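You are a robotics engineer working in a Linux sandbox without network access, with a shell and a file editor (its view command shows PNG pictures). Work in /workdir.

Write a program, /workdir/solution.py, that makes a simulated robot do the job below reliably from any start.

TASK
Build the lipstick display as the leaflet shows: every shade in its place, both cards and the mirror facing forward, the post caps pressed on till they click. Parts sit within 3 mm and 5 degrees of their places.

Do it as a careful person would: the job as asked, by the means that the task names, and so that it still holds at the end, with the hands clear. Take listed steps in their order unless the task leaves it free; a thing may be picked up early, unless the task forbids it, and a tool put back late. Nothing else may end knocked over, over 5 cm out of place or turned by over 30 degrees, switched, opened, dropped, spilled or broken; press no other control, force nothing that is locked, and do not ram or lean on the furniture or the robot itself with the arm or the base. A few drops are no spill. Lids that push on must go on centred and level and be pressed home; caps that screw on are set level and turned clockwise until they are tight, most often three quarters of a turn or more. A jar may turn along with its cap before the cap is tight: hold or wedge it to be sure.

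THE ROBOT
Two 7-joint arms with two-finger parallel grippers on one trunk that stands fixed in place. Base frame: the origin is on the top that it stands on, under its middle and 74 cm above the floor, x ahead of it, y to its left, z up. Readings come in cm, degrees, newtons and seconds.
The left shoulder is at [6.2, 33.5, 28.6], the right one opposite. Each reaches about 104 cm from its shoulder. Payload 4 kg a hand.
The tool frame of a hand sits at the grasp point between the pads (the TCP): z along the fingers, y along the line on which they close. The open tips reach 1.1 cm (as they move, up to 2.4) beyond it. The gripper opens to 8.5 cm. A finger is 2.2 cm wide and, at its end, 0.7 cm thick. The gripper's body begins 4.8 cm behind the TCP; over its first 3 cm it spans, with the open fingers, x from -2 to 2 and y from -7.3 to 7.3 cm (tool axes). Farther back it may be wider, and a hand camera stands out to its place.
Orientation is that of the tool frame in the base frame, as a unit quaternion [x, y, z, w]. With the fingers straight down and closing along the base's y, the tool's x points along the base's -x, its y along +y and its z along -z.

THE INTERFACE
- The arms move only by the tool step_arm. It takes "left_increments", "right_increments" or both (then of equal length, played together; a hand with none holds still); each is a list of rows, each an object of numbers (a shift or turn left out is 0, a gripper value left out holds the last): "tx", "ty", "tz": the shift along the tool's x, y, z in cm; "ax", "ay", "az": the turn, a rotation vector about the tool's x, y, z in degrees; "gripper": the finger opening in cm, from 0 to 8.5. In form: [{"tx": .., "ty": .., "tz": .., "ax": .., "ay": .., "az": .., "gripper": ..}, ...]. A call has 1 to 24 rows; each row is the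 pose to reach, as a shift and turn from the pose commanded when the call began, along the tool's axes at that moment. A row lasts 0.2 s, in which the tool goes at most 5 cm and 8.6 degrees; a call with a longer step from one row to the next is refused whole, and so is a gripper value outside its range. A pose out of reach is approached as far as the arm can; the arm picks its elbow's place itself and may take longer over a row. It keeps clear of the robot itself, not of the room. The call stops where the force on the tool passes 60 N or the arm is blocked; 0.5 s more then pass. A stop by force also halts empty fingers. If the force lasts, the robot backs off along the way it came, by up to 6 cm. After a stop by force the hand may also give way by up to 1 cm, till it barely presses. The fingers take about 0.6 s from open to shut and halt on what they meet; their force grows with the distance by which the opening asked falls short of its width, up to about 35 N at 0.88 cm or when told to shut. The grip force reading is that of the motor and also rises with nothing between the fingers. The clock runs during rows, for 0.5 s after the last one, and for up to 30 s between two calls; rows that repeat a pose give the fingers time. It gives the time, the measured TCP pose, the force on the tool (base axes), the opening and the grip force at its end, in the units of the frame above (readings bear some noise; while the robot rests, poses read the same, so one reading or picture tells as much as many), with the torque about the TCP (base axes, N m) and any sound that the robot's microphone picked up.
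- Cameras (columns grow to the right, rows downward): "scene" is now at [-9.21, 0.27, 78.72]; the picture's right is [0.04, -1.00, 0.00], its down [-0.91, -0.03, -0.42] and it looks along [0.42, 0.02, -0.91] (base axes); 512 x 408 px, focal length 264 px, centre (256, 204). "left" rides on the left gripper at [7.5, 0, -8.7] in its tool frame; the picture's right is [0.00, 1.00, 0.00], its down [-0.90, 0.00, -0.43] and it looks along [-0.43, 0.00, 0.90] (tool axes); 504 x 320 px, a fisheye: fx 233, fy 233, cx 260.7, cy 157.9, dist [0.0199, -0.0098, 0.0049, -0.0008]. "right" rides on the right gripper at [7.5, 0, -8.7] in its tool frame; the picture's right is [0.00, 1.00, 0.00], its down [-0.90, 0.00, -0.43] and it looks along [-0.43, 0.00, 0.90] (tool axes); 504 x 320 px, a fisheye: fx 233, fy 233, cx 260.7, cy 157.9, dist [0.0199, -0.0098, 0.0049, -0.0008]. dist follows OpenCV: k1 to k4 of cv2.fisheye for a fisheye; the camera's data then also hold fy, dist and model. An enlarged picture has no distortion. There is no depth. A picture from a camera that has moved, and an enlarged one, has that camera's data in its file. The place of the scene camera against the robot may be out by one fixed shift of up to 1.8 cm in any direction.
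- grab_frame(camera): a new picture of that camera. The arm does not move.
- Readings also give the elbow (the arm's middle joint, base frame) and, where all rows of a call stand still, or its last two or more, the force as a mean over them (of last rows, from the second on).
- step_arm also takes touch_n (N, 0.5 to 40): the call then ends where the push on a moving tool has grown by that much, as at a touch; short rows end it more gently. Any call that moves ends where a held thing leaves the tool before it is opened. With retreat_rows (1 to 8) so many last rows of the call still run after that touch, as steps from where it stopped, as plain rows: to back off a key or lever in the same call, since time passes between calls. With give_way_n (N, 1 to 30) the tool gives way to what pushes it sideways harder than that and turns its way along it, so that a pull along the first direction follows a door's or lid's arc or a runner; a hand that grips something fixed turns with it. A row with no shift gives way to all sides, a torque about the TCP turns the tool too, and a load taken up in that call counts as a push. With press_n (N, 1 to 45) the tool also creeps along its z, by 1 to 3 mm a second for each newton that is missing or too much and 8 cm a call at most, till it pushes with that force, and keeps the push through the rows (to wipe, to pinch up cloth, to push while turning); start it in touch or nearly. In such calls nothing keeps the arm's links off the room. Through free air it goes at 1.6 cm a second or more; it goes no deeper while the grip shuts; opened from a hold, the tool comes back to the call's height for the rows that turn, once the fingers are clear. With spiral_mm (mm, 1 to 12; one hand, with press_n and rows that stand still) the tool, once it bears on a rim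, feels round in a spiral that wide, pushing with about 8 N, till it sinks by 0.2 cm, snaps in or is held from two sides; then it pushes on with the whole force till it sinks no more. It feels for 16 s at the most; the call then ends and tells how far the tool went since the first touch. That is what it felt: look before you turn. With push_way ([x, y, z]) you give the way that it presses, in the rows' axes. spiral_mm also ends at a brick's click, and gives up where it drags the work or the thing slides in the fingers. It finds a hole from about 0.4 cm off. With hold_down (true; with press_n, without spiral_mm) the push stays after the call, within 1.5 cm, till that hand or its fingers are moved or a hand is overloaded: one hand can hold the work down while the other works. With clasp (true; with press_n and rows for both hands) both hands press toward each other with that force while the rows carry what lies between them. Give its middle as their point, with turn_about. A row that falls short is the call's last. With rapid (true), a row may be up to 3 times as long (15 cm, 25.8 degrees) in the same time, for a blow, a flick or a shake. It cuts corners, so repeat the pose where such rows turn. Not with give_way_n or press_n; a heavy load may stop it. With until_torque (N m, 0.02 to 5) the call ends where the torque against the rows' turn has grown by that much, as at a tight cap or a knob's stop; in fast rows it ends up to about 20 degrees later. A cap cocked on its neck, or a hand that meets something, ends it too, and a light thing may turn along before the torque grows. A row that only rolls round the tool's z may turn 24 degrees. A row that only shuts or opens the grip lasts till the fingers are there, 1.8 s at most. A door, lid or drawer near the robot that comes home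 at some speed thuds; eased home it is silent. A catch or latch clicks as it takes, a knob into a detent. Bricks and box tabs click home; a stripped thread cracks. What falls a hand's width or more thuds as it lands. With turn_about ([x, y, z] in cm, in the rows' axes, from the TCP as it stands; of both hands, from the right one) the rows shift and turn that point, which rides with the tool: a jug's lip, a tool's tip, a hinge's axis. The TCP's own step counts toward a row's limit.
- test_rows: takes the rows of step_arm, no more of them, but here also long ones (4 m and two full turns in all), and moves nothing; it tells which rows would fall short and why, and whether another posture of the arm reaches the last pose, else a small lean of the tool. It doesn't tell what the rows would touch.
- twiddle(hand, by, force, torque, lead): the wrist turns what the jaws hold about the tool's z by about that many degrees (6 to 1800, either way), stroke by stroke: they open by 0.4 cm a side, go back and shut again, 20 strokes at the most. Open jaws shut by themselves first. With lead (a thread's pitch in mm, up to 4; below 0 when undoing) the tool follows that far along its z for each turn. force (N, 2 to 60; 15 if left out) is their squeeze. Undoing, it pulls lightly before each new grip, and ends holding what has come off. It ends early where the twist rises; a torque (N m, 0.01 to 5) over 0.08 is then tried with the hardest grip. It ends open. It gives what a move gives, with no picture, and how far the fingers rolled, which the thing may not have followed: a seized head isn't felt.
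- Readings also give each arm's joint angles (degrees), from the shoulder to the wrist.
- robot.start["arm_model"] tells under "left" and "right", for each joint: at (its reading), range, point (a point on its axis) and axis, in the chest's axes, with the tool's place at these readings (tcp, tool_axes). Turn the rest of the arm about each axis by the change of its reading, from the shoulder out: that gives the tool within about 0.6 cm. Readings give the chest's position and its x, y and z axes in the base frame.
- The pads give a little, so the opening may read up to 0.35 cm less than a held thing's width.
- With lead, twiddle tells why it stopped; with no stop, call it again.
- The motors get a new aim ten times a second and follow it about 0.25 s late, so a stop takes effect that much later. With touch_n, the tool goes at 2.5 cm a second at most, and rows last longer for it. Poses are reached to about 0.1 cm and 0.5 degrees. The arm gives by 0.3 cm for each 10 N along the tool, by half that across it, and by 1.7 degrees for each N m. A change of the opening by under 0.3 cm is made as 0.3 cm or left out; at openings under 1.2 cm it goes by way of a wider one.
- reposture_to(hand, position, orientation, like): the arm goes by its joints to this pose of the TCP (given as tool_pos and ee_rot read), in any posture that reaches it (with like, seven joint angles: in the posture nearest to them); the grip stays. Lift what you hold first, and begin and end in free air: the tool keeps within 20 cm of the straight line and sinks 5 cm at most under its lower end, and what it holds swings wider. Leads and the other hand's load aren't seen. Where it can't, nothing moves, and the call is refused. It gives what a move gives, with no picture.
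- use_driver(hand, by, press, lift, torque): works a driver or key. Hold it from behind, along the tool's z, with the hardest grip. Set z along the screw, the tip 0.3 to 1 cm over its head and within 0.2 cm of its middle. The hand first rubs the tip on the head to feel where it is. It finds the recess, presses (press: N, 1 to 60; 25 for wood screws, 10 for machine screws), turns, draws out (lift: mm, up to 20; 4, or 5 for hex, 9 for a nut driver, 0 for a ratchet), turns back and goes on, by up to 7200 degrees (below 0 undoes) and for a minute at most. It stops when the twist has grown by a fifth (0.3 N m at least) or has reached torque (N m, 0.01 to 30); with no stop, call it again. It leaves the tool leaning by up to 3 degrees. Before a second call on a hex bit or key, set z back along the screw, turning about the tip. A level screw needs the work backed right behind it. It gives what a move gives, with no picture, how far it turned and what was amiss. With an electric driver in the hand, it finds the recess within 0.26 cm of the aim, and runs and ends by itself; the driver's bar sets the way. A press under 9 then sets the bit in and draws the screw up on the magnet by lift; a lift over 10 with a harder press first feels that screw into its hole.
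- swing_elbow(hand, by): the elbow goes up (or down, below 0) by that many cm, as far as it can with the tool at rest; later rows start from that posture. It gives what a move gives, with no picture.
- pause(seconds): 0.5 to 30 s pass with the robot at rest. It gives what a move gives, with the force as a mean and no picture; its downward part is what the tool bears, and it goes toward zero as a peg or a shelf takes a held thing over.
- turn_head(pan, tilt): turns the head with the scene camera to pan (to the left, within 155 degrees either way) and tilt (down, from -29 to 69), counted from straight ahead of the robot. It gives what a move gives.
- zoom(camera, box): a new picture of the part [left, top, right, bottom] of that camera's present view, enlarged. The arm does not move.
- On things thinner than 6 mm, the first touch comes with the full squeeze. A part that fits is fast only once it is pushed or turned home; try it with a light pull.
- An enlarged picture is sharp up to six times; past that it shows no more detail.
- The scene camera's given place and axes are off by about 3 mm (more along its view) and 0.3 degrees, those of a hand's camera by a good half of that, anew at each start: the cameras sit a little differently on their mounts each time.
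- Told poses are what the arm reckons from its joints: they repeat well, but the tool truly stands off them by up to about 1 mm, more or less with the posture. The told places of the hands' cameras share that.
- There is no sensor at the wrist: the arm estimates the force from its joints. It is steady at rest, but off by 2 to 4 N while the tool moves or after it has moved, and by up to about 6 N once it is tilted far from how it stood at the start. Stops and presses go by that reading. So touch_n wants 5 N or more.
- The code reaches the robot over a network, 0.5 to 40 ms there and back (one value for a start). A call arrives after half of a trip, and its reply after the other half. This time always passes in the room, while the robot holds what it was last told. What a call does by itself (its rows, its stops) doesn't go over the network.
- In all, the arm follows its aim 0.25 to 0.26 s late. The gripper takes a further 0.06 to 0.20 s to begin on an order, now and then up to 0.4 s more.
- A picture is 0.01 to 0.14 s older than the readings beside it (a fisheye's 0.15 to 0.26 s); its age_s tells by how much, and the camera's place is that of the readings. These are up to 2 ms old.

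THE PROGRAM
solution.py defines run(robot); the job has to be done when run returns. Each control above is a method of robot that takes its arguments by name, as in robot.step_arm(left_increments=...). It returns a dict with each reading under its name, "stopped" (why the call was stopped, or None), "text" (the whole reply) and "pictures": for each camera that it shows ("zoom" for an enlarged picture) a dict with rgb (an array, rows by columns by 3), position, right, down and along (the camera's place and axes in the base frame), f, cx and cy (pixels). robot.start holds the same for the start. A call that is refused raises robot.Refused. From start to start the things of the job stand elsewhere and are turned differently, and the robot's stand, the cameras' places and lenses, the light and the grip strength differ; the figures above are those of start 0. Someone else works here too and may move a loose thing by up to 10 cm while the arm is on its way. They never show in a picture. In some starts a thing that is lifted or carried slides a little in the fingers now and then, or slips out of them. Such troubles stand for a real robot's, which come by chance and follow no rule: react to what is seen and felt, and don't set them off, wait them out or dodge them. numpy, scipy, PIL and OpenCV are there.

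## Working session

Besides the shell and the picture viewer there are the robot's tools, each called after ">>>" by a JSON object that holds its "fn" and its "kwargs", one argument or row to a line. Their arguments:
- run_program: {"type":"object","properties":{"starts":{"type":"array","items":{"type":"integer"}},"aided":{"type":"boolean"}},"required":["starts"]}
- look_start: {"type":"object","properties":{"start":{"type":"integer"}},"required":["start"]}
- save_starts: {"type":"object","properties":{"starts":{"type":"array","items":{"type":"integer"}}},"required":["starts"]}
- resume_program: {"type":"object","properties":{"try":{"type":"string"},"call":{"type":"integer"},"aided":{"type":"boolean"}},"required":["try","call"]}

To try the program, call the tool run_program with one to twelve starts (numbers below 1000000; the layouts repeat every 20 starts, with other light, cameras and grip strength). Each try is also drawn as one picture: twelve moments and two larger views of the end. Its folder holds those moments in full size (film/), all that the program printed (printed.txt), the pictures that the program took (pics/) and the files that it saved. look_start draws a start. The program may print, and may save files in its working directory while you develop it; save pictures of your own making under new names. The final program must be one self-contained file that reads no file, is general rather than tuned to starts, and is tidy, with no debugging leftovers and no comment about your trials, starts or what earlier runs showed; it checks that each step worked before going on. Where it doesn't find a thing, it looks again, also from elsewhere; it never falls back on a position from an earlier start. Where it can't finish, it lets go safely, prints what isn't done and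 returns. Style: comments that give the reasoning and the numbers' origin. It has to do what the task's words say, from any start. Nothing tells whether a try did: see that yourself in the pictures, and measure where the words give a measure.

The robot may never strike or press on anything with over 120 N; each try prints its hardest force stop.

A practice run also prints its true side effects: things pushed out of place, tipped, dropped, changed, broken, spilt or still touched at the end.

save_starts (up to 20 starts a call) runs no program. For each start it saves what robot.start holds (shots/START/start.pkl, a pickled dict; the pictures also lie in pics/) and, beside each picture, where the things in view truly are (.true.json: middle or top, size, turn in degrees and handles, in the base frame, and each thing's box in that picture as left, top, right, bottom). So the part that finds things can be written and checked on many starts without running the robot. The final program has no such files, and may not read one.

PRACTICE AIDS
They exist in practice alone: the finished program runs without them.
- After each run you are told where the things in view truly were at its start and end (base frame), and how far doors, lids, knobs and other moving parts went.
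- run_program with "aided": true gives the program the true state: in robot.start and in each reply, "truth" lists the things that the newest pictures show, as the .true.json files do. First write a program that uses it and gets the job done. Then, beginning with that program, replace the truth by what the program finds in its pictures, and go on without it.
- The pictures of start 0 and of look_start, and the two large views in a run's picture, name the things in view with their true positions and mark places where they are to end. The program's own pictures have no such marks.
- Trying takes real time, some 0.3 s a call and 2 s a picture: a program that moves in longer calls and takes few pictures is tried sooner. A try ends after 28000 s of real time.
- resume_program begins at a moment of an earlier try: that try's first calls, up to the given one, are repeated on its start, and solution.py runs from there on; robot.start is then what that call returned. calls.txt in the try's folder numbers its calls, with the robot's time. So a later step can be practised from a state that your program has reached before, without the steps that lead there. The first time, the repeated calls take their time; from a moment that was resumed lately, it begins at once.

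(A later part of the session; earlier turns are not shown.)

```bash
cd /workdir; cat src/i_scene.py
```

```text
# ---------------------------------------------------------------------------------------------------------------------
# The robot in its scene: travelling and looking
# ---------------------------------------------------------------------------------------------------------------------

SURVEY_HEIGHT = 36.0
CARRY_STEP = 1.0    # 5 cm/s: a post that is dropped at over 12 cm/s has the energy to topple
SEEN = 0.4          # a thing that is in view shows 0.6 to 0.9 of its edges


def nearest(views, frame):
    """The three views that show a place from nearest."""
    place = frame[:3, 3]
    return sorted((view for view in views if view.holds(view.pixels(place))), key=lambda view: norm(view.eye - place))[:3]


def best_of(fits):
    return max(fits, key=lambda result: result[1])


def level(frame):
    """The upright frame at the same place."""
    return shift(*frame[:3, 3])


def facing_robot(thing, frame):
    """Of the turns that give a standing thing the same shape, the one with its face nearest to the robot."""
    yaw = yaw_of(frame)
    return frame @ turn(z=wrap(yaw, thing.period) - yaw) if thing.period and not lies(frame) else frame


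@dataclass
class Hold:
    arm: Arm
    thing: Thing
    grip: np.ndarray        # the thing's pose in the tool frame
    width: float
    rests: list             # where it was taken from, and where else it may come to rest if it slips out

    @property
    def pose(self):
        return self.arm.pose @ self.grip

    @property
    def overlap(self):
        """How far the fingertips reach down past the thing's top."""
        return carry(self.pose, self.thing.corners)[:, 2].max() - lowest(finger_solids(round(self.width, 1)), self.arm.pose)

    def hand_at(self, frame):
        return frame @ inverse(self.grip)


class Scene:
    def __init__(self, robot):
        self.arms = [Arm(robot, side) for side in ("left", "right")]
        self.base, self.rack, self.leaflet = base(), rack(), leaflet()
        self.posts, self.mirror = [post(), post()], mirror()
        self.header = card("header card", 21.7, 7.0, 4.0, 2.6, (6, 2, -2, -6))
        self.strip = card("shade strip", 21.6, 3.8, 1.3, 3.25, (9, 5.4, 1.8, -1.8, -5.4, -9))
        self.riser, self.pot, self.caps = riser(), pot(), [cap(), cap()]
        self.glosses = [gloss(shade) for shade in GLOSS_SHADES]
        self.lipsticks = [lipstick(shade) for shade in LIPSTICK_SHADES]
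        self.racked = [*self.posts, self.mirror, self.header, self.strip]
        self.loose = [self.riser, *self.glosses, *self.lipsticks, self.pot, *self.caps]
        self.body = robot_body(self.arms)
        self.things = [self.body, self.base, self.rack, self.leaflet, *self.racked, *self.loose]
        self.working = None     # the arm that is not parked
        self.hold = None
        self.done = set()       # the parts that are in their places
        self.first_views = []   # those of the survey
        self.bare = None        # how much each cell of the table looked bare in the survey
        self.table = None       # an outline that is known to lie on the table
        self.barred = {ROOMY: [], TIGHT: []}        # arms with poses that they have turned out not to reach

    def cloud(self, *without):
        return cloud_of(thing for thing in self.things if thing not in without)

    def screens(self, *without):
        return [solid for thing in self.things if thing.pose is not None and thing not in without
                for solid in placed(thing.solids, thing.pose)]

    def engage(self, arm):
        """Only one arm is over the table at a time."""
        if self.working not in (None, arm):
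            self.park(self.working)
        self.working = arm

    def can_go(self, arm, stops, solids, cloud, rooms=ROOMY):
        """Whether roomy ways lead from stop to stop, and the robot itself finds them within reach."""
        route = [arm.pose]
        for stop in stops:
            way = next(ways(arm, route[-1], stop, solids, cloud, rooms), None)
            if way is None:
                return False
            route += way + [stop]
        self.engage(arm)
        return arm.reaches(route[1:])

    def move(self, arm, way, **options):
        """A move through free air: nothing may stop it."""
        stopped = arm.follow(way, **options)
        self.check_hold()
        if stopped:
            raise Trouble(f"the {arm.side} arm was stopped: {stopped}")

    def check_hold(self):
        """The opening of a good hold stays the same within 0.1 cm."""
        if (hold := self.hold) and hold.arm.width < hold.width - 0.15:
            hold.arm.rest(1)        # the fingers may still be closing
            if hold.arm.width > 0.15:
                hold.width = hold.arm.width
                raise Trouble(f"the {hold.thing.name} has shifted in the fingers")
            self.hold = None
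            below = [frame for frame in hold.rests if norm((frame - hold.pose)[:2, 3]) < 3]
            raise Lost(f"the {hold.thing.name} has slipped out of the fingers",
                       *below or [shift(z=-hold.pose[2, 3]) @ hold.pose])

    def travel(self, arm, goal, opening=None):
        """Goes up, across and down to the goal, on a way that the robot has found within reach beforehand."""
        self.engage(arm)
        load = placed(self.hold.thing.solids, self.hold.grip) if self.hold else []
        solids = moving_hand_solids(arm.width, arm.width if opening is None else opening) + load
        choices = itertools.islice(ways(arm, arm.pose, goal, solids, self.cloud(), ROOMY + TIGHT, bool(load)), 12)
        way = next((way for way in choices if arm.reaches(way + [goal])), None)
        for barred in self.barred.values():     # till it has arrived
            barred.append((arm, goal))
        if way is None:
            raise Trouble(f"the {arm.side} arm finds no free way")
        self.move(arm, way[:1])
        self.move(arm, way[1:], step=CARRY_STEP if self.hold else 4.0, grip=opening)
        arm.raise_elbow()
        self.move(arm, [way[-1], goal], step=2.5)
        for barred in self.barred.values():
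            barred.pop()
        arm.rest()

    def go_to_any(self, hands, opening):
        """Brings a hand to the one of these poses that is easiest to get to; tells whether there was one."""
        cloud = self.cloud()
        choices = [(strain(arm, hand, opening, cloud) + 3 * (arm is not self.working)
                    + norm(turn_of(inverse(arm.pose) @ hand)) / 180, arm, hand) for arm in self.arms for hand in hands]
        for cost, arm, hand in sorted(choices, key=lambda choice: choice[0])[:6]:
            if cost < 8 and self.can_go(arm, [hand], hand_solids(opening), cloud):
                self.travel(arm, hand, opening)
                return True
        return False

    def park(self, arm):
        """Out to the side, so far that the elbow leans away from the other arm."""
        self.travel(arm, shift(4, 72 * arm.sign, SURVEY_HEIGHT) @ fingers_down(-90 * arm.sign), WIDE)
        self.working = None

    def sweep(self, arm):
        """Views of this arm's half of the table."""
        self.travel(arm, shift(2, 57 * arm.sign, SURVEY_HEIGHT) @ fingers_down(-90 * arm.sign), WIDE)
        views = arm.look_round()
        for x, y in ((28, 60), (28, 44), (28, 28), (28, 12), (28, -4), (10, 12)):
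            self.travel(arm, shift(x, y * arm.sign, SURVEY_HEIGHT) @ fingers_down(90 * arm.sign), WIDE)
            views += arm.look_round()
        return views

    def survey(self):
        for arm in self.arms:
            self.move(arm, [shift(z=SURVEY_HEIGHT - arm.pose[2, 3]) @ arm.pose])
        self.park(self.arms[1])
        views = {arm: self.sweep(arm) for arm in self.arms}
        chart = Chart(sum(views.values(), []))
        for thing, reach in ((self.base, 6), (self.rack, 6), (self.leaflet, 30)):
            score, thing.pose = chart.search(thing.patches, [turn(z=yaw) for yaw in range(-reach, reach + 1, 2)])[0]
            if score < 0.4:
                raise Trouble(f"the {thing.name} is not to be seen")
        self.fill_rack()
        for arm in self.arms[::-1]:
            self.calibrate(arm, views[arm], arm is self.arms[-1])
        self.first_views = views = sum(views.values(), [])
        self.rack.pose, _ = fit(self.rack.solids[:1], self.rack.pose, views, (0.8, 0.8, 0, 0, 0, 3))
        self.fill_rack()
        chart = Chart(views)
        for thing in self.loose:
            guesses = chart.search(thing.patches, thing.stances(), self.taken(thing), 3)
            found, quality = self.likeliest(thing, guesses, views)
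            thing.pose = facing_robot(thing, found) if quality > SEEN else None
        self.bare = chart.layer("bare", 0)
        # The floor may have the table's colour, but whatever lies between the things' feet is table.
        feet = self.cloud()
        self.table = cv2.convexHull(feet[feet[:, 2] < 1, :2].astype(np.float32))

    def fill_rack(self):
        for thing, place in zip(self.racked, RACK_PLACES):
            thing.pose = self.rack.pose @ shift(*place, RACK_FLOOR)

    def calibrate(self, arm, survey, first):
        """Finds how the camera sits on the hand, from views of the base with the hand turned all ways."""
        views, solids = [], self.base.solids
        self.engage(arm)
        for yaw, height in itertools.product(QUARTERS, (20, 32)):
            hand = self.base.pose @ shift(z=height) @ fingers_down(yaw) @ shift(x=height / 5 - 6)
            if strain(arm, hand, WIDE, self.cloud()) < 4 and clearance(hand_solids(WIDE), hand, self.cloud(), 2.5) > 2.2 \
                    and self.can_go(arm, [hand], hand_solids(WIDE), self.cloud(), ROOMY + TIGHT):
                self.travel(arm, hand, WIDE)
                views.append(arm.look(carry(self.base.pose, lattice((-8.5, 8.5), (-14, 14), [BASE_TOP]))))
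        views += [view for view in survey if view.holds(view.pixels(self.base.pose[:3, 3]), -100)]
        seen = []
        for view in views:
            own, _ = fit(solids, self.base.pose, [view], (0.9, 0.9, 0, 0, 0, 1.5))
            own, quality = fit(solids, own, [view], (0.2, 0.2, 0.5, 0.3, 0.3, 0.3))
            if quality > 0.45:
                seen.append(Edges(view, solids, own, 0.2))
                seen[-1].match(own, 0.03)
        if len(seen) < 4:
            raise Trouble("the base is not seen well enough to check the cameras")
        start = self.base.pose

        def misses(x):
            frame = moved(start, (*x[:2], 0, 0, 0, x[2]))
            return np.concatenate([edges.misses(frame, moved(edges.view.camera, x[3:])) for edges in seen])

        x = least_squares(misses, np.zeros(9), loss="soft_l1", f_scale=0.015).x
        found = moved(start, (*x[:2], 0, 0, 0, x[2]))
        if first:
            self.base.pose = found
        arm.offset = self.base.pose[:3, 3] - found[:3, 3]
        arm.mount = moved(arm.mount, x[3:])
        for view in survey:
            view.camera = shift(*arm.offset) @ moved(view.camera, x[3:])

    def taken(self, thing):
        """Where this thing cannot stand on the table, as something else is there."""
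        others = [other for other in self.loose + self.racked if other is not thing and other.pose is not None]
        return [solid for other in others for solid in placed(other.solids[:1], other.pose)] + \
            placed([box(18, 33, -1, 30)], self.base.pose) + placed([box(11, 25, -1, 30)], self.rack.pose) + \
            placed([box(16, 42, -1, 30, x=8)], self.leaflet.pose) + \
            [drum(9, -1, 30, *arm.shoulder[:2]) for arm in self.arms] + [drum(9, -1, 30), box(18, 5, -1, 30, x=-2)]

    def settle(self, thing, guess, views, reach, twist, lift=0):
        """The pose of a resting thing, which can only be off by a shift and a turn about the vertical. With a lift it
        may also be higher, and aslant if it lies."""
        way = guess[:3, np.argmax(thing.size)]
        frame = level(guess @ shift(*thing.middle)) @ turn(z=bearing_of(way) if abs(way[2]) < 0.9 else 0)
        twist = 0 if thing.period == 0 and abs(guess[2, 2]) > 0.99 else twist
        slants = lift * np.array([20 * thing.flat, 10 * (abs(way[2]) < 0.9)])
        found, quality = fit(placed(thing.solids, inverse(frame) @ guess), frame, views,
                             (reach, reach, lift, *slants, twist), self.screens(thing))
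        return found @ inverse(frame) @ guess, quality

    def likeliest(self, thing, guesses, views):
        """Of guesses scored by colour, the one that its edges bear out best, and the share of them that is found."""
        best = 0.0, None, 0.0
        for score, guess in sorted(guesses, key=lambda guess: -guess[0]):
            if score > max(best[0], 0.15):
                found, quality = self.settle(thing, guess, nearest(views, guess), 0.6, 15 if thing.period == 90 else 6)
                best = max(best, (score * quality, found, quality), key=lambda result: result[0])
        return best[1:]

    def look_at(self, arm, thing, frame, margin=0.6):
        return arm.look(carry(frame, thing.corners + margin * np.sign(thing.corners - thing.middle)))


# ---------------------------------------------------------------------------------------------------------------------
# Finding a thing again that has been moved or has fallen
# ---------------------------------------------------------------------------------------------------------------------

SURE = 0.5          # the share of edges from which on a thing is believed to be where nothing else vouches for it


def propped(thing, stance):
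    """The stance on the table and on base or rack; a thing that lies may also have one end up on something."""
    way = stance[:3, np.argmax(thing.size)]
    frames = [stance, shift(z=(BASE_TOP + RACK_TOP) / 2) @ stance]
    for pitch in (10, -10, 22, -22, 36, -36) if abs(way[2]) < 0.5 and thing.size.max() > 5 else ():
        frame = turn(*pitch * cross(way, UP)) @ stance
        frames.append(shift(*-carry(frame, thing.middle)[:2], -carry(frame, thing.skin)[:, 2].min()) @ frame)
    return frames


class Finder(Scene):
    def circle_round(self, thing, spot):
        """Close views of a spot from three sides, slanting by about 20 degrees so that they tell heights."""
        views, reach = [], thing.size.max() / 2 + 4
        for side in (0, 120, 240):
            cameras = [shift(*spot, 27) @ turn(z=side + aside) @ shift(x=-12) for aside in (0, 30, -30)]
            if self.go_to_any([camera @ fingers_down(yaw) @ shift(x=-CAMERA_MOUNT[0, 3])
                               for camera in cameras for yaw in (0, 40, -40, 80, -80)], WIDE):
                views.append(self.working.look(circle(reach, 1, *spot)))
        return views

    def parts_in_view(self, thing, margin):
        """The solids of the robot and of the other parts, grown by a margin for their shadows."""
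        return [solid for other in [self.body] + self.racked + self.loose if other is not thing and other.pose is not None
                for solid in placed(other.solids, other.pose, margin)]

    def agreement(self, thing, frame, views):
        return agreement(thing, frame, views, [placed(top.solids, top.pose)[0] for top in (self.base, self.rack)])

    def as_printed(self, thing, frame, views):
        """Of the four poses that give a card the same shape, the one that its print agrees with. A blank back leaves
        two of them; a card more likely tips over than spins round, so in doubt its ends stay where they were."""
        if not thing.flat:
            return frame
        twins = [frame @ thing.flipped(*axis) for axis in ((0, 0, 0), (0, 1, 0), (1, 0, 0), (0, 0, 1))]
        return twins[np.argmax(np.multiply([self.agreement(thing, twin, views) for twin in twins], (1.1, 1.08, 1, 1)))]

    def guesses(self, thing, spot, views):
        """The likeliest ways in which a thing may rest near a spot."""
        step = min(45 / thing.size.max(), 15)       # its ends move by 0.4 cm from one turn to the next
        stances = [frame for stance in thing.resting([(0, 0), *thing.sides], step) for frame in propped(thing, stance)]
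        found = sorted(scan(thing.solids, stances, views, spot, self.parts_in_view(thing, 0.1)), key=lambda guess: -guess[0])
        middles = [carry(frame, thing.middle) for _, frame in found]
        free = np.min([solid.gaps(middles) for solid in self.screens(thing) if solid.half.all()], axis=0) > 0.1
        found = [(score, self.as_printed(thing, frame, views)) for score, frame in list(itertools.compress(found, free))[:60]]
        found = sorted(found, key=lambda guess: -max(guess[0], 0) * self.agreement(thing, guess[1], views))
        return [frame for _, frame in found[:10]]

    def evidence(self, thing, frame, views):
        """How many edges speak for a pose: the thing's own that show, and those of base and rack that it would hide
        and that do not show."""
        screens, fixed = self.screens(thing), self.screens(*self.racked, *self.loose, self.body, self.leaflet)
        hidden = support(fixed, np.eye(4), views, screens) - \
            support(fixed, np.eye(4), views, screens + placed(thing.solids, frame))
        return max(support([*thing.solids, *thing.marks], frame, views, screens) - hidden, 0)

    def identify(self, thing, frames, views):
        """Takes the pose near one of the frames that the views bear out, if there is one, and tells whether there is."""
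        def best(frames):
            fits = [self.settle(thing, frame, views, 0.5, 6, 0.6) for frame in frames]
            fits = [(self.as_printed(thing, frame, views), quality) for frame, quality in fits]
            return max(fits, key=lambda fit: self.agreement(thing, fit[0], views) * self.evidence(thing, fit[0], views))

        if len(views) < 2 or not len(frames):
            return False
        found, quality = best(frames)
        if thing.marks:
            flips = [thing.flipped(0, flip, 0) for flip in (0, 1)[:1 + lies(found)]]
            found, quality = best([found @ flip @ turn(z=roll) for flip in flips for roll in QUARTERS])
        if quality > SURE and self.agreement(thing, found, views) > 0.24:
            thing.pose = found if thing.marks else facing_robot(thing, found)
            return True
        return False

    def find(self, thing):
        """Looks for a lost thing at its haunts, then wherever the table has changed, then wherever its colours show."""
        if thing.haunts and self.identify(thing, thing.haunts, self.circle_round(thing, thing.haunts[0][:2, 3])):
            return
        chart = Chart([view for arm in self.arms for view in self.sweep(arm)])
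        self.check_neighbours(chart.views)
        emptied = [solid for other, place in zip(self.racked, RACK_PLACES)
                   for solid in placed(other.solids, self.rack.pose @ shift(*place, RACK_FLOOR), 0.2)]
        spots = chart.changes(self.first_views, self.parts_in_view(thing, 0.8) + emptied)[:5]
        if thing.patches:
            spots += [frame[:2, 3] for _, frame in chart.search(thing.patches, thing.stances(), self.taken(thing), 3)]
        for spot in spots:
            views = self.circle_round(thing, spot)
            if self.identify(thing, self.guesses(thing, spot, views), views):
                return
        raise Trouble(f"the {thing.name} is nowhere to be seen")

    def check_neighbours(self, views):
        """A thing that falls may knock over others; those that the views miss at their places count as lost."""
        for thing in self.loose:
            if thing.pose is not None and thing not in self.done and len(near := nearest(views, thing.pose)) > 1:
                if self.settle(thing, thing.pose, near, 0.5, 3)[1] < SEEN:
                    thing.pose, thing.haunts = None, (thing.pose,)
```

```bash
cd /workdir; cat src/j_handler.py
```

```text
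# ---------------------------------------------------------------------------------------------------------------------
# Taking and placing
# ---------------------------------------------------------------------------------------------------------------------

# The holes leave 0.06 cm a side, about what a picture tells. A foot that lands on the rim is lifted and tried again at
# these offsets along and across the camera's view; along it, a picture tells least.
HOPS = sorted(itertools.product((0, 0.1, -0.1, 0.2, -0.2, 0.3, -0.3), (0, 0.07, -0.07, 0.14, -0.14)),
              key=lambda hop: norm(np.multiply(hop, (0.7, 1))))[:21]
HOVER = 3.5         # the height over its place at which a thing arrives; it may have slid down by up to 2.5 cm


def hovers(thing, hand, opening):
    """The heights over a grasp from which the hand looks at a thing: over all parts, just over this one, and round it."""
    tips = lowest(finger_solids(opening), hand)
    over_all, over_it = OVER_PARTS + 0.5 - tips, carry(thing.pose, thing.corners)[:, 2].max() + 1.5 - tips
    return [over_all, over_it, 0] if over_all > over_it + 2.5 else [max(over_all, over_it), 0]


class Handler(Finder):
    def choose(self, thing, places):
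        """A plan whose ways are free and that the robot itself finds within reach, or None. Tight ways come last."""
        cloud = self.cloud(thing)
        for rooms, barred in self.barred.items():
            for _ in range(12):
                if (plan := plan_move(self.arms, thing, thing.pose, places, cloud, barred)) is None:
                    break
                pick, put = thing.pose @ plan.spin @ plan.grasp.hand, plan.place @ plan.grasp.hand
                solids = hand_solids(plan.opening) + placed(thing.solids, inverse(plan.grasp.hand))
                if self.can_go(plan.arm, [pick, put], solids, cloud, rooms):
                    return plan
                barred.append((plan.arm, put if self.can_go(plan.arm, [pick], solids, cloud, rooms) else pick))
        return None

    def look_again(self, arm, thing, reach, twist):
        """Checks that a thing rests where it is thought to, and notes just where."""
        arm.rest()
        view = self.look_at(arm, thing, thing.pose, 1.0)
        found, quality = self.settle(thing, thing.pose, [view], reach, twist)
        if quality < SEEN:
            raise Lost(f"the {thing.name} is not at the place where it should be", thing.pose)
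        thing.pose = found
        return view

    def take(self, thing, plan):
        """Comes down on a thing in stages with a look at each, since it may be moved while the arm is on its way."""
        arm, grasp = plan.arm, plan.spin @ plan.grasp.hand
        rises = hovers(thing, thing.pose @ grasp, plan.opening)
        self.travel(arm, shift(z=rises[0]) @ thing.pose @ grasp, plan.opening)
        for last, rise in zip([None] + rises, rises):
            if last:
                self.move(arm, [shift(z=last) @ thing.pose @ grasp])
                self.move(arm, [shift(z=rise) @ thing.pose @ grasp], step=0.5, touch_n=8)
            reach = 0.3 if last or thing not in self.loose else 0.7
            twist = 1 if thing not in self.loose else 3 if last or thing.period != 90 else 10
            self.look_again(arm, thing, reach, twist)
        self.move(arm, [thing.pose @ grasp])
        arm.squeeze(0)
        arm.rest()
        width, view = arm.width, self.look_at(arm, thing, thing.pose)
        found, quality = self.settle(thing, thing.pose, [view], 0.15, 0)
        if abs(width - plan.grasp.width) > 0.2 or quality < SEEN:
            arm.squeeze(plan.opening)
            raise Lost(f"the fingers closed to {width:.1f} cm, not on the {thing.name}", thing.pose)
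        self.hold = Hold(arm, thing, inverse(view.hand) @ found @ plan.spin, width, [found @ plan.spin])
        thing.pose = None
        self.move(arm, [shift(z=3) @ arm.pose], step=0.6)

    def regard(self):
        """Looks how the held thing sits now, since it can slide down between the pads and swing about them. Tells
        whether it is seen there; a card, edge-on, counts as seen."""
        hold = self.hold
        self.check_hold()
        view, screens = self.look_at(hold.arm, hold.thing, hold.pose), self.screens()
        pads = level(view.hand @ shift(z=finger_reach(hold.width) - 0.9)) @ turn(z=yaw_of(view.hand))
        sits = inverse(pads) @ hold.pose
        solids = placed(hold.thing.solids, sits)
        slide, swing = hold.thing.slack
        reach = (0, 0.1, slide / 12, 0.3, swing / 10, 0.2)
        found, quality = fit(solids, pads, [view], reach, screens)
        for drop in (0, 2)[:1 + (hold.overlap > 2.5)] if slide else ():
            slid, _ = fit(solids, shift(z=-drop) @ pads, [view], (0, 0, slide, 0, swing, 0), screens)
            slid, better = fit(solids, slid, [view], reach, screens)
            if better > quality + 0.02 + 0.08 * drop:       # in doubt it has not moved
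                found, quality = slid, better
        if quality > SEEN:
            hold.grip = inverse(view.hand) @ found @ sits
        return quality > SEEN or hold.thing.flat

    def sight(self, place, depth, holders):
        """The place as this hand's camera sees it from here; each posture has its own error of up to 1 mm."""
        if not holders:
            return place
        hold, frame = self.hold, level(place)
        foot = hold.thing.corners[:, :2].max(0)
        view = hold.arm.look(carry(place, lattice(*np.outer(foot + 4, (1, -1)), [depth])))
        solids = [solid for holder in holders for solid in placed(holder.solids, inverse(frame) @ holder.pose)]
        found, quality = fit(solids, frame, [view], (0.2, 0.2, 0, 0, 0, 0.2 * (foot.max() > 5)),
                             self.screens(*holders) + placed(hold.thing.solids, hold.pose))
        return found @ inverse(frame) @ place if quality > 0.5 else place

    def overhang(self):
        """How far along itself the held card's end is off. That end is the first step in colour along the top edge: it
        measures 4 or more in the smooth picture, and shade on the card stays under 1.3."""
        hold, steps = self.hold, np.arange(-1.5, 1.5, 0.02)
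        view = self.look_at(hold.arm, hold.thing, hold.pose, 1.5)
        side, (_, end, top) = np.sign(carry(inverse(hold.pose), view.eye)[1]), hold.thing.corners.max(0)
        pixels = view.pixels(carry(hold.pose, lattice([0], side * (end + steps), [top])))
        colours = sample(view.smooth, pixels[None])[0]
        slope = norm(colours[4:] - colours[:-4])
        first = np.argmax(slope > 2)
        seen = slope[first] > 2 and view.holds(pixels).all()
        return side * steps[first + np.argmax(slope[first:first + 8]) + 2] if seen else 0.0

    def level_out(self, rim, narrow):
        """Sets a card down beside its slot: that swings it level between the pads and tells its height. On the narrow
        tops of the posts one end may find no hold, which shows as a touch that comes late."""
        hold, arm, beside = self.hold, self.hold.arm, rim @ shift(x=-0.62)      # midway from groove to post's face
        for height in (HOVER, 1, 1, 1):
            self.move(arm, [hold.hand_at(shift(z=height) @ beside)])
            arm.touch(hold.hand_at(shift(z=-0.4 if narrow else -1.5) @ beside), 0.15, TOUCH + 2)
            arm.rest()
            self.check_hold()
            late = rim[2, 3] - hold.pose[2, 3]
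            print(hold.thing.name, "levelled at", (inverse(beside) @ hold.pose)[:3, 3].round(2), round(self.overhang(), 2), round(hold.overlap, 2))
            if narrow and late > 0.17:
                break
            hold.grip = inverse(arm.pose) @ shift(z=late) @ hold.pose
            hold.grip = hold.grip @ shift(y=self.overhang())
            self.move(arm, [shift(z=1) @ arm.pose], step=0.5)
            if narrow and hold.overlap < 1.2:       # held by so little, it would swing in the grooves
                break
            if abs(late) < 0.15:        # a card that has not slid touches within 0.06 cm
                return
        raise Trouble(f"the {hold.thing.name} hangs askew")

    def sink(self, aim, depth):
        """Lowers the held thing from just over the rim till it touches; tells whether that is on the floor."""
        hold, arm, narrow = self.hold, self.hold.arm, depth == GROOVE
        foot = hold.thing.corners[hold.thing.corners[:, 2] < 1]
        entered = depth - (1.5 if narrow else 0.6)
        for height, step, touch in ((entered, 0.1, TOUCH), (-0.6, 0.2, TOUCH), (-0.6, 0.1, 2 * TOUCH)):
            if arm.touch(hold.hand_at(shift(z=height) @ aim), step, touch) or height < 0 or arm.reply["stopped"]:
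                arm.rest()
                self.regard()
                gap = carry(hold.pose, foot)[:, 2].max() - aim[2, 3]
                print(hold.thing.name, "foot at", (inverse(level(aim)) @ hold.pose)[:3, 3].round(2), round(gap, 2))
                if gap < 0.45 or gap > depth - 0.3:
                    return gap < 0.45
            if narrow and abs(self.overhang()) > 0.1:       # it swings under 4 N, which is too little to feel
                raise Trouble(f"the {hold.thing.name} has caught with one end")
        return False

    def lower(self, place, depth, holders=()):
        """Brings the held thing down into a hole of this depth; returns where it then stands."""
        hold, arm = self.hold, self.hold.arm
        hold.rests += [place, shift(z=depth) @ place]
        self.travel(arm, hold.hand_at(shift(z=depth + HOVER) @ place))
        self.regard()
        for hop in [(0, 0)] + HOPS:
            if hold.thing.flat:
                self.level_out(shift(z=depth) @ self.sight(place, depth, holders), depth == GROOVE)
            self.move(arm, [hold.hand_at(shift(z=depth + 1) @ place)])
            arm.rest()
            if not self.regard():
                raise Trouble(f"the {hold.thing.name} is not seen between the fingers")
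            seen = self.sight(place, depth, holders)
            aim = shift(*carry(turn(z=yaw_of(arm.pose)), (*hop, 0))) @ seen
            for height in (0.7, 0.4):       # the second move makes up for what the first has missed
                self.move(arm, [hold.hand_at(shift(z=depth + height) @ aim)])
            if self.sink(aim, depth):
                return seen
            self.move(arm, [shift(z=max(place[2, 3] + depth + 2.5 - hold.pose[2, 3], 0.5)) @ arm.pose], step=0.6)
        raise Trouble(f"the {hold.thing.name} does not go in")

    def let_go(self, place, away=(0, 0, 1)):
        """Opens the fingers, draws back and checks that the thing rests at its place."""
        (arm, thing, width), self.hold = (self.hold.arm, self.hold.thing, self.hold.width), None
        thing.pose = place
        arm.squeeze(float(np.clip(width + LET_GO, 1.3, WIDE)))      # under 1.2 cm the fingers go by way of a wider opening
        if thing is self.mirror and width > 1.2:        # held by its stem, it has its disc right over the fingers
            self.move(arm, [arm.pose @ shift(z=-1.5)], step=0.5)
        self.move(arm, [shift(*np.multiply(away, 7)) @ arm.pose], step=1.0)
        if thing.flat:      # edge-on, a card shows neither its height nor its slope
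            self.go_to_any([shift(*step) @ arm.pose for step in lattice((-7, -9), [0], (1, 4, 7))], round(arm.width, 1))
        return self.look_again(self.working, thing, *(0.7, 4) if lies(place) else (0.25, 1))

    def touch_down(self, place):
        """Lowers the held thing till it touches a flat top."""
        hold, arm = self.hold, self.hold.arm
        hold.rests.append(place)
        self.travel(arm, hold.hand_at(shift(z=HOVER) @ place))
        self.regard()
        self.move(arm, [hold.hand_at(shift(z=1) @ place)])
        if not arm.touch(hold.hand_at(shift(z=-1.5) @ place)):
            self.check_hold()
            raise Trouble(f"the {hold.thing.name} does not touch down")
        return place

    def free_spots(self, thing, stances):
        """Spot by spot, the poses in which the thing has room on the bare table. Spots on the way from the thing to
        where both arms work best come first."""
        def roomy(frame):
            cells = ((carry(frame, thing.skin)[:, :2] - TABLE_LOW) / Chart.CELL).astype(int)
            return all(cv2.pointPolygonTest(self.table, (x, y), True) > 2 for x, y, _ in carry(frame, thing.corners)) \
                and self.bare[tuple(cells.T)].mean() > 0.6 and clearance(thing.solids, shift(z=1) @ frame, cloud, 3.1) > 3

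        cloud, here = self.cloud(thing), (self.hold or thing).pose[:2, 3]
        spots = lattice(range(12, 60, 5), range(-55, 60, 5), [0])[:, :2]
        for x, y in spots[np.argsort(norm(spots - (24, 0)) + 0.7 * norm(spots - here))]:
            if poses := list(filter(roomy, (shift(x, y) @ stance for stance in stances))):
                yield poses

    def stop_over(self, thing, stances, onward):
        """Sets a thing on a free spot in one of the stances, from where it can be brought on to one of the places
        that onward tells for that pose. Tells whether there was such a spot."""
        cloud = self.cloud(thing)
        for poses in itertools.islice(self.free_spots(thing, stances), 30):
            while plan := self.choose(thing, poses):
                if plan_move(self.arms, thing, plan.place, onward(plan.place), cloud, self.barred[ROOMY]):
                    self.take(thing, plan)
                    self.let_go(self.touch_down(plan.place))
                    return True
                poses = [frame for frame in poses if frame is not plan.place]
        return False

    def put_back(self, thing):
        """Frees the hand: the held thing goes back to where it was taken from, or else onto a free spot, or else
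        straight down."""
        home, arm = self.hold.rests[0], self.hold.arm
        in_rack = thing in self.racked and abs(home[2, 3] - RACK_FLOOR) < 0.2 and not lies(home)
        stance = shift(*-carry(home, thing.middle)[:2], -carry(home, thing.skin)[:, 2].min()) @ home
        spots = (poses[0] for poses in self.free_spots(thing, [stance]))
        for place in itertools.chain([home], itertools.islice(spots, 20)):
            try:
                return self.let_go(self.lower(home, RACK_TOP - RACK_FLOOR) if in_rack and place is home else self.touch_down(place))
            except Trouble:
                if not self.hold:
                    raise
        arm.touch(shift(z=-arm.pose[2, 3]) @ arm.pose, 0.3)
        self.let_go(self.hold.pose)


# ---------------------------------------------------------------------------------------------------------------------
# Getting at a thing that has fallen
# ---------------------------------------------------------------------------------------------------------------------

DRAG_OPENING, SCOOP_OPENING = 1.3, 4.0


def fingertips_on(spots, heading):
    """Poses that put the lowest part of the fingertips on one of the spots, square to a heading; the upright first."""
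    tips = lattice((-1.1, 1.1), np.multiply((-1, 1), DRAG_OPENING / 2 + 0.7), [finger_reach(DRAG_OPENING)])
    for (pitch, roll), yaw in itertools.product(((0, 0), (20, 0), (-20, 0), (0, 20), (0, -20), (40, 0), (-40, 0)), QUARTERS):
        hand = fingers_down(heading + yaw, pitch) @ turn(x=roll)
        corners = carry(hand, tips)
        toe = corners[corners[:, 2] < corners[:, 2].min() + 0.05].mean(0)
        yield from (shift(*spot - toe) @ hand for spot in spots)


def scoops(card, frame):
    """Ways to take a lying card by its faces at the frame's top edge: one pad goes under that edge and tips the card up
    to 45 or 60 degrees, where both can close on it. Each way is the raised card and the hand before, under and on it."""
    slope, edge = 90 - tilt_of(frame), card.size[2] * UP
    for angle in np.maximum(np.subtract((45, 60), slope), 0) if slope > -10 else ():
        raised = level(frame) @ turn(*angle * unit(cross(frame[:3, 2], UP))) @ pose(axes=frame[:3, :3])
        lift = carry(raised, edge) - carry(frame, edge)
        aside = raised[:3, 0] * np.sign(raised[2, 0]) * min(SCOOP_OPENING / 2 - 0.45, norm(lift))
        for grasp in card.low_grasps:
            under = shift(*aside - lift) @ raised @ grasp.hand
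            yield raised, [under @ shift(z=-4), under, raised @ grasp.hand]


class Fetcher(Handler):
    def easiest(self, choices, opening, cloud):
        """Of choices that each end with a list of poses for the hand, those that an arm can follow, the easiest first."""
        def rate(arm, hands):
            cost = 0
            for hand in hands:
                cost += strain(arm, hand, opening, cloud) if cost < np.inf else 0
            return cost

        rated = [(rate(arm, choice[-1]), arm, choice) for choice in choices for arm in self.arms]
        return [(arm, *choice) for cost, arm, choice in sorted(rated, key=lambda item: item[0]) if cost < np.inf][:8]

    def drag(self, thing, steps, floor=None):
        """Presses the fingertips on a lying thing and draws it along by the first of the level steps that is free. With
        a floor, they press only where that bears the thing. Returns only if no hand can do so."""
        cloud, axes = self.cloud(thing), np.argsort(-thing.size)
        skin, ground = carry(thing.pose, thing.skin), RACK_TOP if floor else carry(thing.pose, thing.skin)[:, 2].min()
        shares = lattice((0, 0.2, -0.2), (0, 0.25, -0.25, 0.42, -0.42) if floor else [0], [0])[:, np.argsort(axes)]
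        spots = [skin[norm((skin - spot)[:, :2]) < 0.5] for spot in carry(thing.pose, thing.middle + shares * thing.size)]
        spots = [np.r_[near[:, :2].mean(0), near[:, 2].max()] for near in spots if len(near)]
        above = cloud[cloud[:, 2] > ground + 0.3]
        for step in steps:
            gaps = [clearance(thing.solids, shift(*share * step[:2], 0.2) @ thing.pose, above) for share in np.linspace(0, 1, 7)]
            borne = [spot for spot in spots if not floor or floor.gaps([spot - UP, spot + step - UP]).max() < 0]
            hands = fingertips_on(borne if min(gaps) > min(gaps[0], 0.1) - 0.1 else [], bearing_of(thing.pose[:3, axes[0]]))
            choices = [[[shift(*share * step) @ hand for share in (0, 1, 0.5)]] for hand in hands]
            for arm, (hand, *_) in self.easiest(choices, DRAG_OPENING, cloud):
                if self.can_go(arm, [shift(z=3) @ hand], hand_solids(DRAG_OPENING), cloud, ROOMY + TIGHT):
                    self.travel(arm, shift(z=3) @ hand, DRAG_OPENING)
                    self.look_again(arm, thing, 0.3, 2)
                    self.move(arm, [shift(z=1) @ hand])
                    if arm.touch(shift(z=-1) @ hand):
                        arm.follow([shift(z=-0.25) @ arm.pose])     # the arm gives, which makes about 8 N
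                        arm.follow([shift(*step) @ arm.pose], step=0.3, touch_n=20)
                    self.move(arm, [shift(z=3) @ arm.pose], step=0.5)
                    raise Lost(f"the {thing.name} lay out of the fingers' reach and has been drawn aside",
                               shift(*step) @ thing.pose, thing.pose)

    def draw_clear(self, thing):
        """Drags a thing that lies too close to others to where the fingers fit round it."""
        def graspable(step):
            return any(strain(arm, shift(*step) @ thing.pose @ spin @ grasp.hand, min(grasp.width + 2, WIDE), cloud) < np.inf
                       for grasp in thing.low_grasps for spin in thing.spins()[::2] for arm in self.arms)

        cloud = self.cloud(thing)
        steps = sorted((*circle(3, 0), *circle(6, 0), *circle(10, 0)), key=lambda step: norm(step) / 4
                       - clearance(thing.solids, shift(*step[:2], 5) @ thing.pose, cloud, 6))
        self.drag(thing, filter(graspable, steps))

    def scoop(self, card, frame, rest):
        """Takes a fallen card at the frame's top edge, if a hand can; the hold then counts from that frame."""
        cloud = self.cloud(card)
        for arm, raised, hands in self.easiest(scoops(card, frame), SCOOP_OPENING, cloud):
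            if self.can_go(arm, hands[:1], hand_solids(SCOOP_OPENING), cloud, ROOMY + TIGHT):
                before = card.pose
                self.travel(arm, hands[0], SCOOP_OPENING)
                self.look_again(arm, card, 0.3, 2)
                raised, _, *way = (card.pose @ inverse(before) @ frame for frame in (raised, *hands))
                card.pose, card.haunts = None, (card.pose,)
                self.move(arm, way, step=0.4, touch_n=10)
                arm.squeeze(0)
                if abs(arm.width - card.size[0]) > 0.15:
                    raise Lost(f"the fingers closed to {arm.width:.1f} cm, not on the {card.name}", before)
                self.hold = Hold(arm, card, inverse(arm.pose) @ raised, arm.width, [rest])
                self.move(arm, [shift(z=3) @ arm.pose], step=0.6)
                return True
        return False

    def tip_over(self, card):
        """Leans a card that is held upside down on the rack and lets it fall flat, with its top edge to the rear, where
        a hand gets under it best."""
        hold, cloud = self.hold, self.cloud()
        for y, yaw in itertools.product((0, 2.5, 5), (0, 180)):
            leaning, *fall = (self.rack.pose @ shift(3.5, y, RACK_TOP + 0.1) @ turn(y=-lean) @ turn(z=yaw) for lean in (25, 60, 90))
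            if all(clearance(card.solids, shift(z=1) @ frame, cloud) > 0.3 for frame in (leaning, *fall)) \
                    and strain(hold.arm, hold.hand_at(leaning), 1.3, cloud) < np.inf:
                self.touch_down(leaning)
                return self.let_go(fall[-1] @ card.flipped(0, 1, 0), -hold.arm.pose[:3, 2])
        raise Trouble(f"there is no room to turn the {card.name} over")

    def right_card(self, card):
        """One move toward getting a fallen card back into its slot in the rack. It would buckle if it were gripped by
        its edges, so it can only be taken where one of them juts out over the rack."""
        slot, middle = self.rack.pose @ shift(*RACK_PLACES[self.racked.index(card)], RACK_FLOOR), carry(card.pose, card.middle)
        upside_down, cloud = card.pose @ card.flipped(0, 1, 0), self.cloud(card)
        if self.scoop(card, card.pose, slot):
            _, slot, _ = self.easiest([(slot @ spin, [self.hold.hand_at(slot @ spin)]) for spin in (turn(), turn(z=180))], 1.3, cloud)[0]
            self.let_go(self.lower(slot, RACK_TOP - RACK_FLOOR, [self.rack]))
        elif self.scoop(card, upside_down, upside_down):
            self.tip_over(card)
        else:
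            for frame, side, y in itertools.product((card.pose, upside_down), (1, -1), (0, 2, -2, 4, -4)):
                # Its middle stays an eighth of its height within the rack's edge.
                goal = carry(self.rack.pose, (side * (5.5 - card.size[2] / 8), (middle - self.rack.pose[:3, 3])[1] + y, RACK_TOP + 0.15))
                flat = shift(*goal) @ turn(z=yaw_of(frame)) @ turn(y=90 * np.sign(frame[:3, 2] @ turn(z=yaw_of(frame))[:3, 0])) @ shift(*-card.middle)
                if abs(goal - self.rack.pose[:3, 3])[1] < 9 and self.easiest(scoops(card, flat), SCOOP_OPENING, cloud):
                    self.drag(card, [(goal - middle) * (1, 1, 0)], placed(self.rack.solids, self.rack.pose)[0])
            raise Trouble(f"the {card.name} lies where no finger gets under it")
        raise Lost(f"the {card.name} had fallen and has been turned", card.pose)

    def fetch(self, thing, place):
        """Takes a thing so that it can be brought to the place, and returns that as the grasp turns it. If no one
        grasp will do, it is first stood on a free spot; if it lies in a tight place, it is even first laid on one."""
        if thing.flat and tilt_of(thing.pose) > 12:
            self.right_card(thing)
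        places, upright = [place @ spin for spin in thing.spins()], [turn(z=yaw) for yaw in range(0, 360, 30)]
        flat = thing.resting([side for side in thing.sides if side[0] == 90], 30)
        stand_up = partial(self.stop_over, thing, upright, lambda _: places)
        lay_out = partial(self.stop_over, thing, flat, lambda at: [shift(*at[:2, 3]) @ stance for stance in upright])
        # Standing it up first squares a thing and shows its sides, but the mirror's stem is rather thin to stand on.
        plan = None if thing.fallen and thing is not self.mirror else self.choose(thing, places)
        if plan is None and (thing in self.loose or thing.fallen):
            if stand_up() or thing.fallen and lay_out() and stand_up():
                if thing.marks:
                    self.identify(thing, [thing.pose], self.circle_round(thing, thing.pose[:2, 3]))
                plan = self.choose(thing, places)
            elif thing.fallen:
                self.draw_clear(thing)
        if plan is None:
            raise Trouble(f"no arm can bring the {thing.name} to its place")
        self.take(thing, plan)
        return plan.place
```

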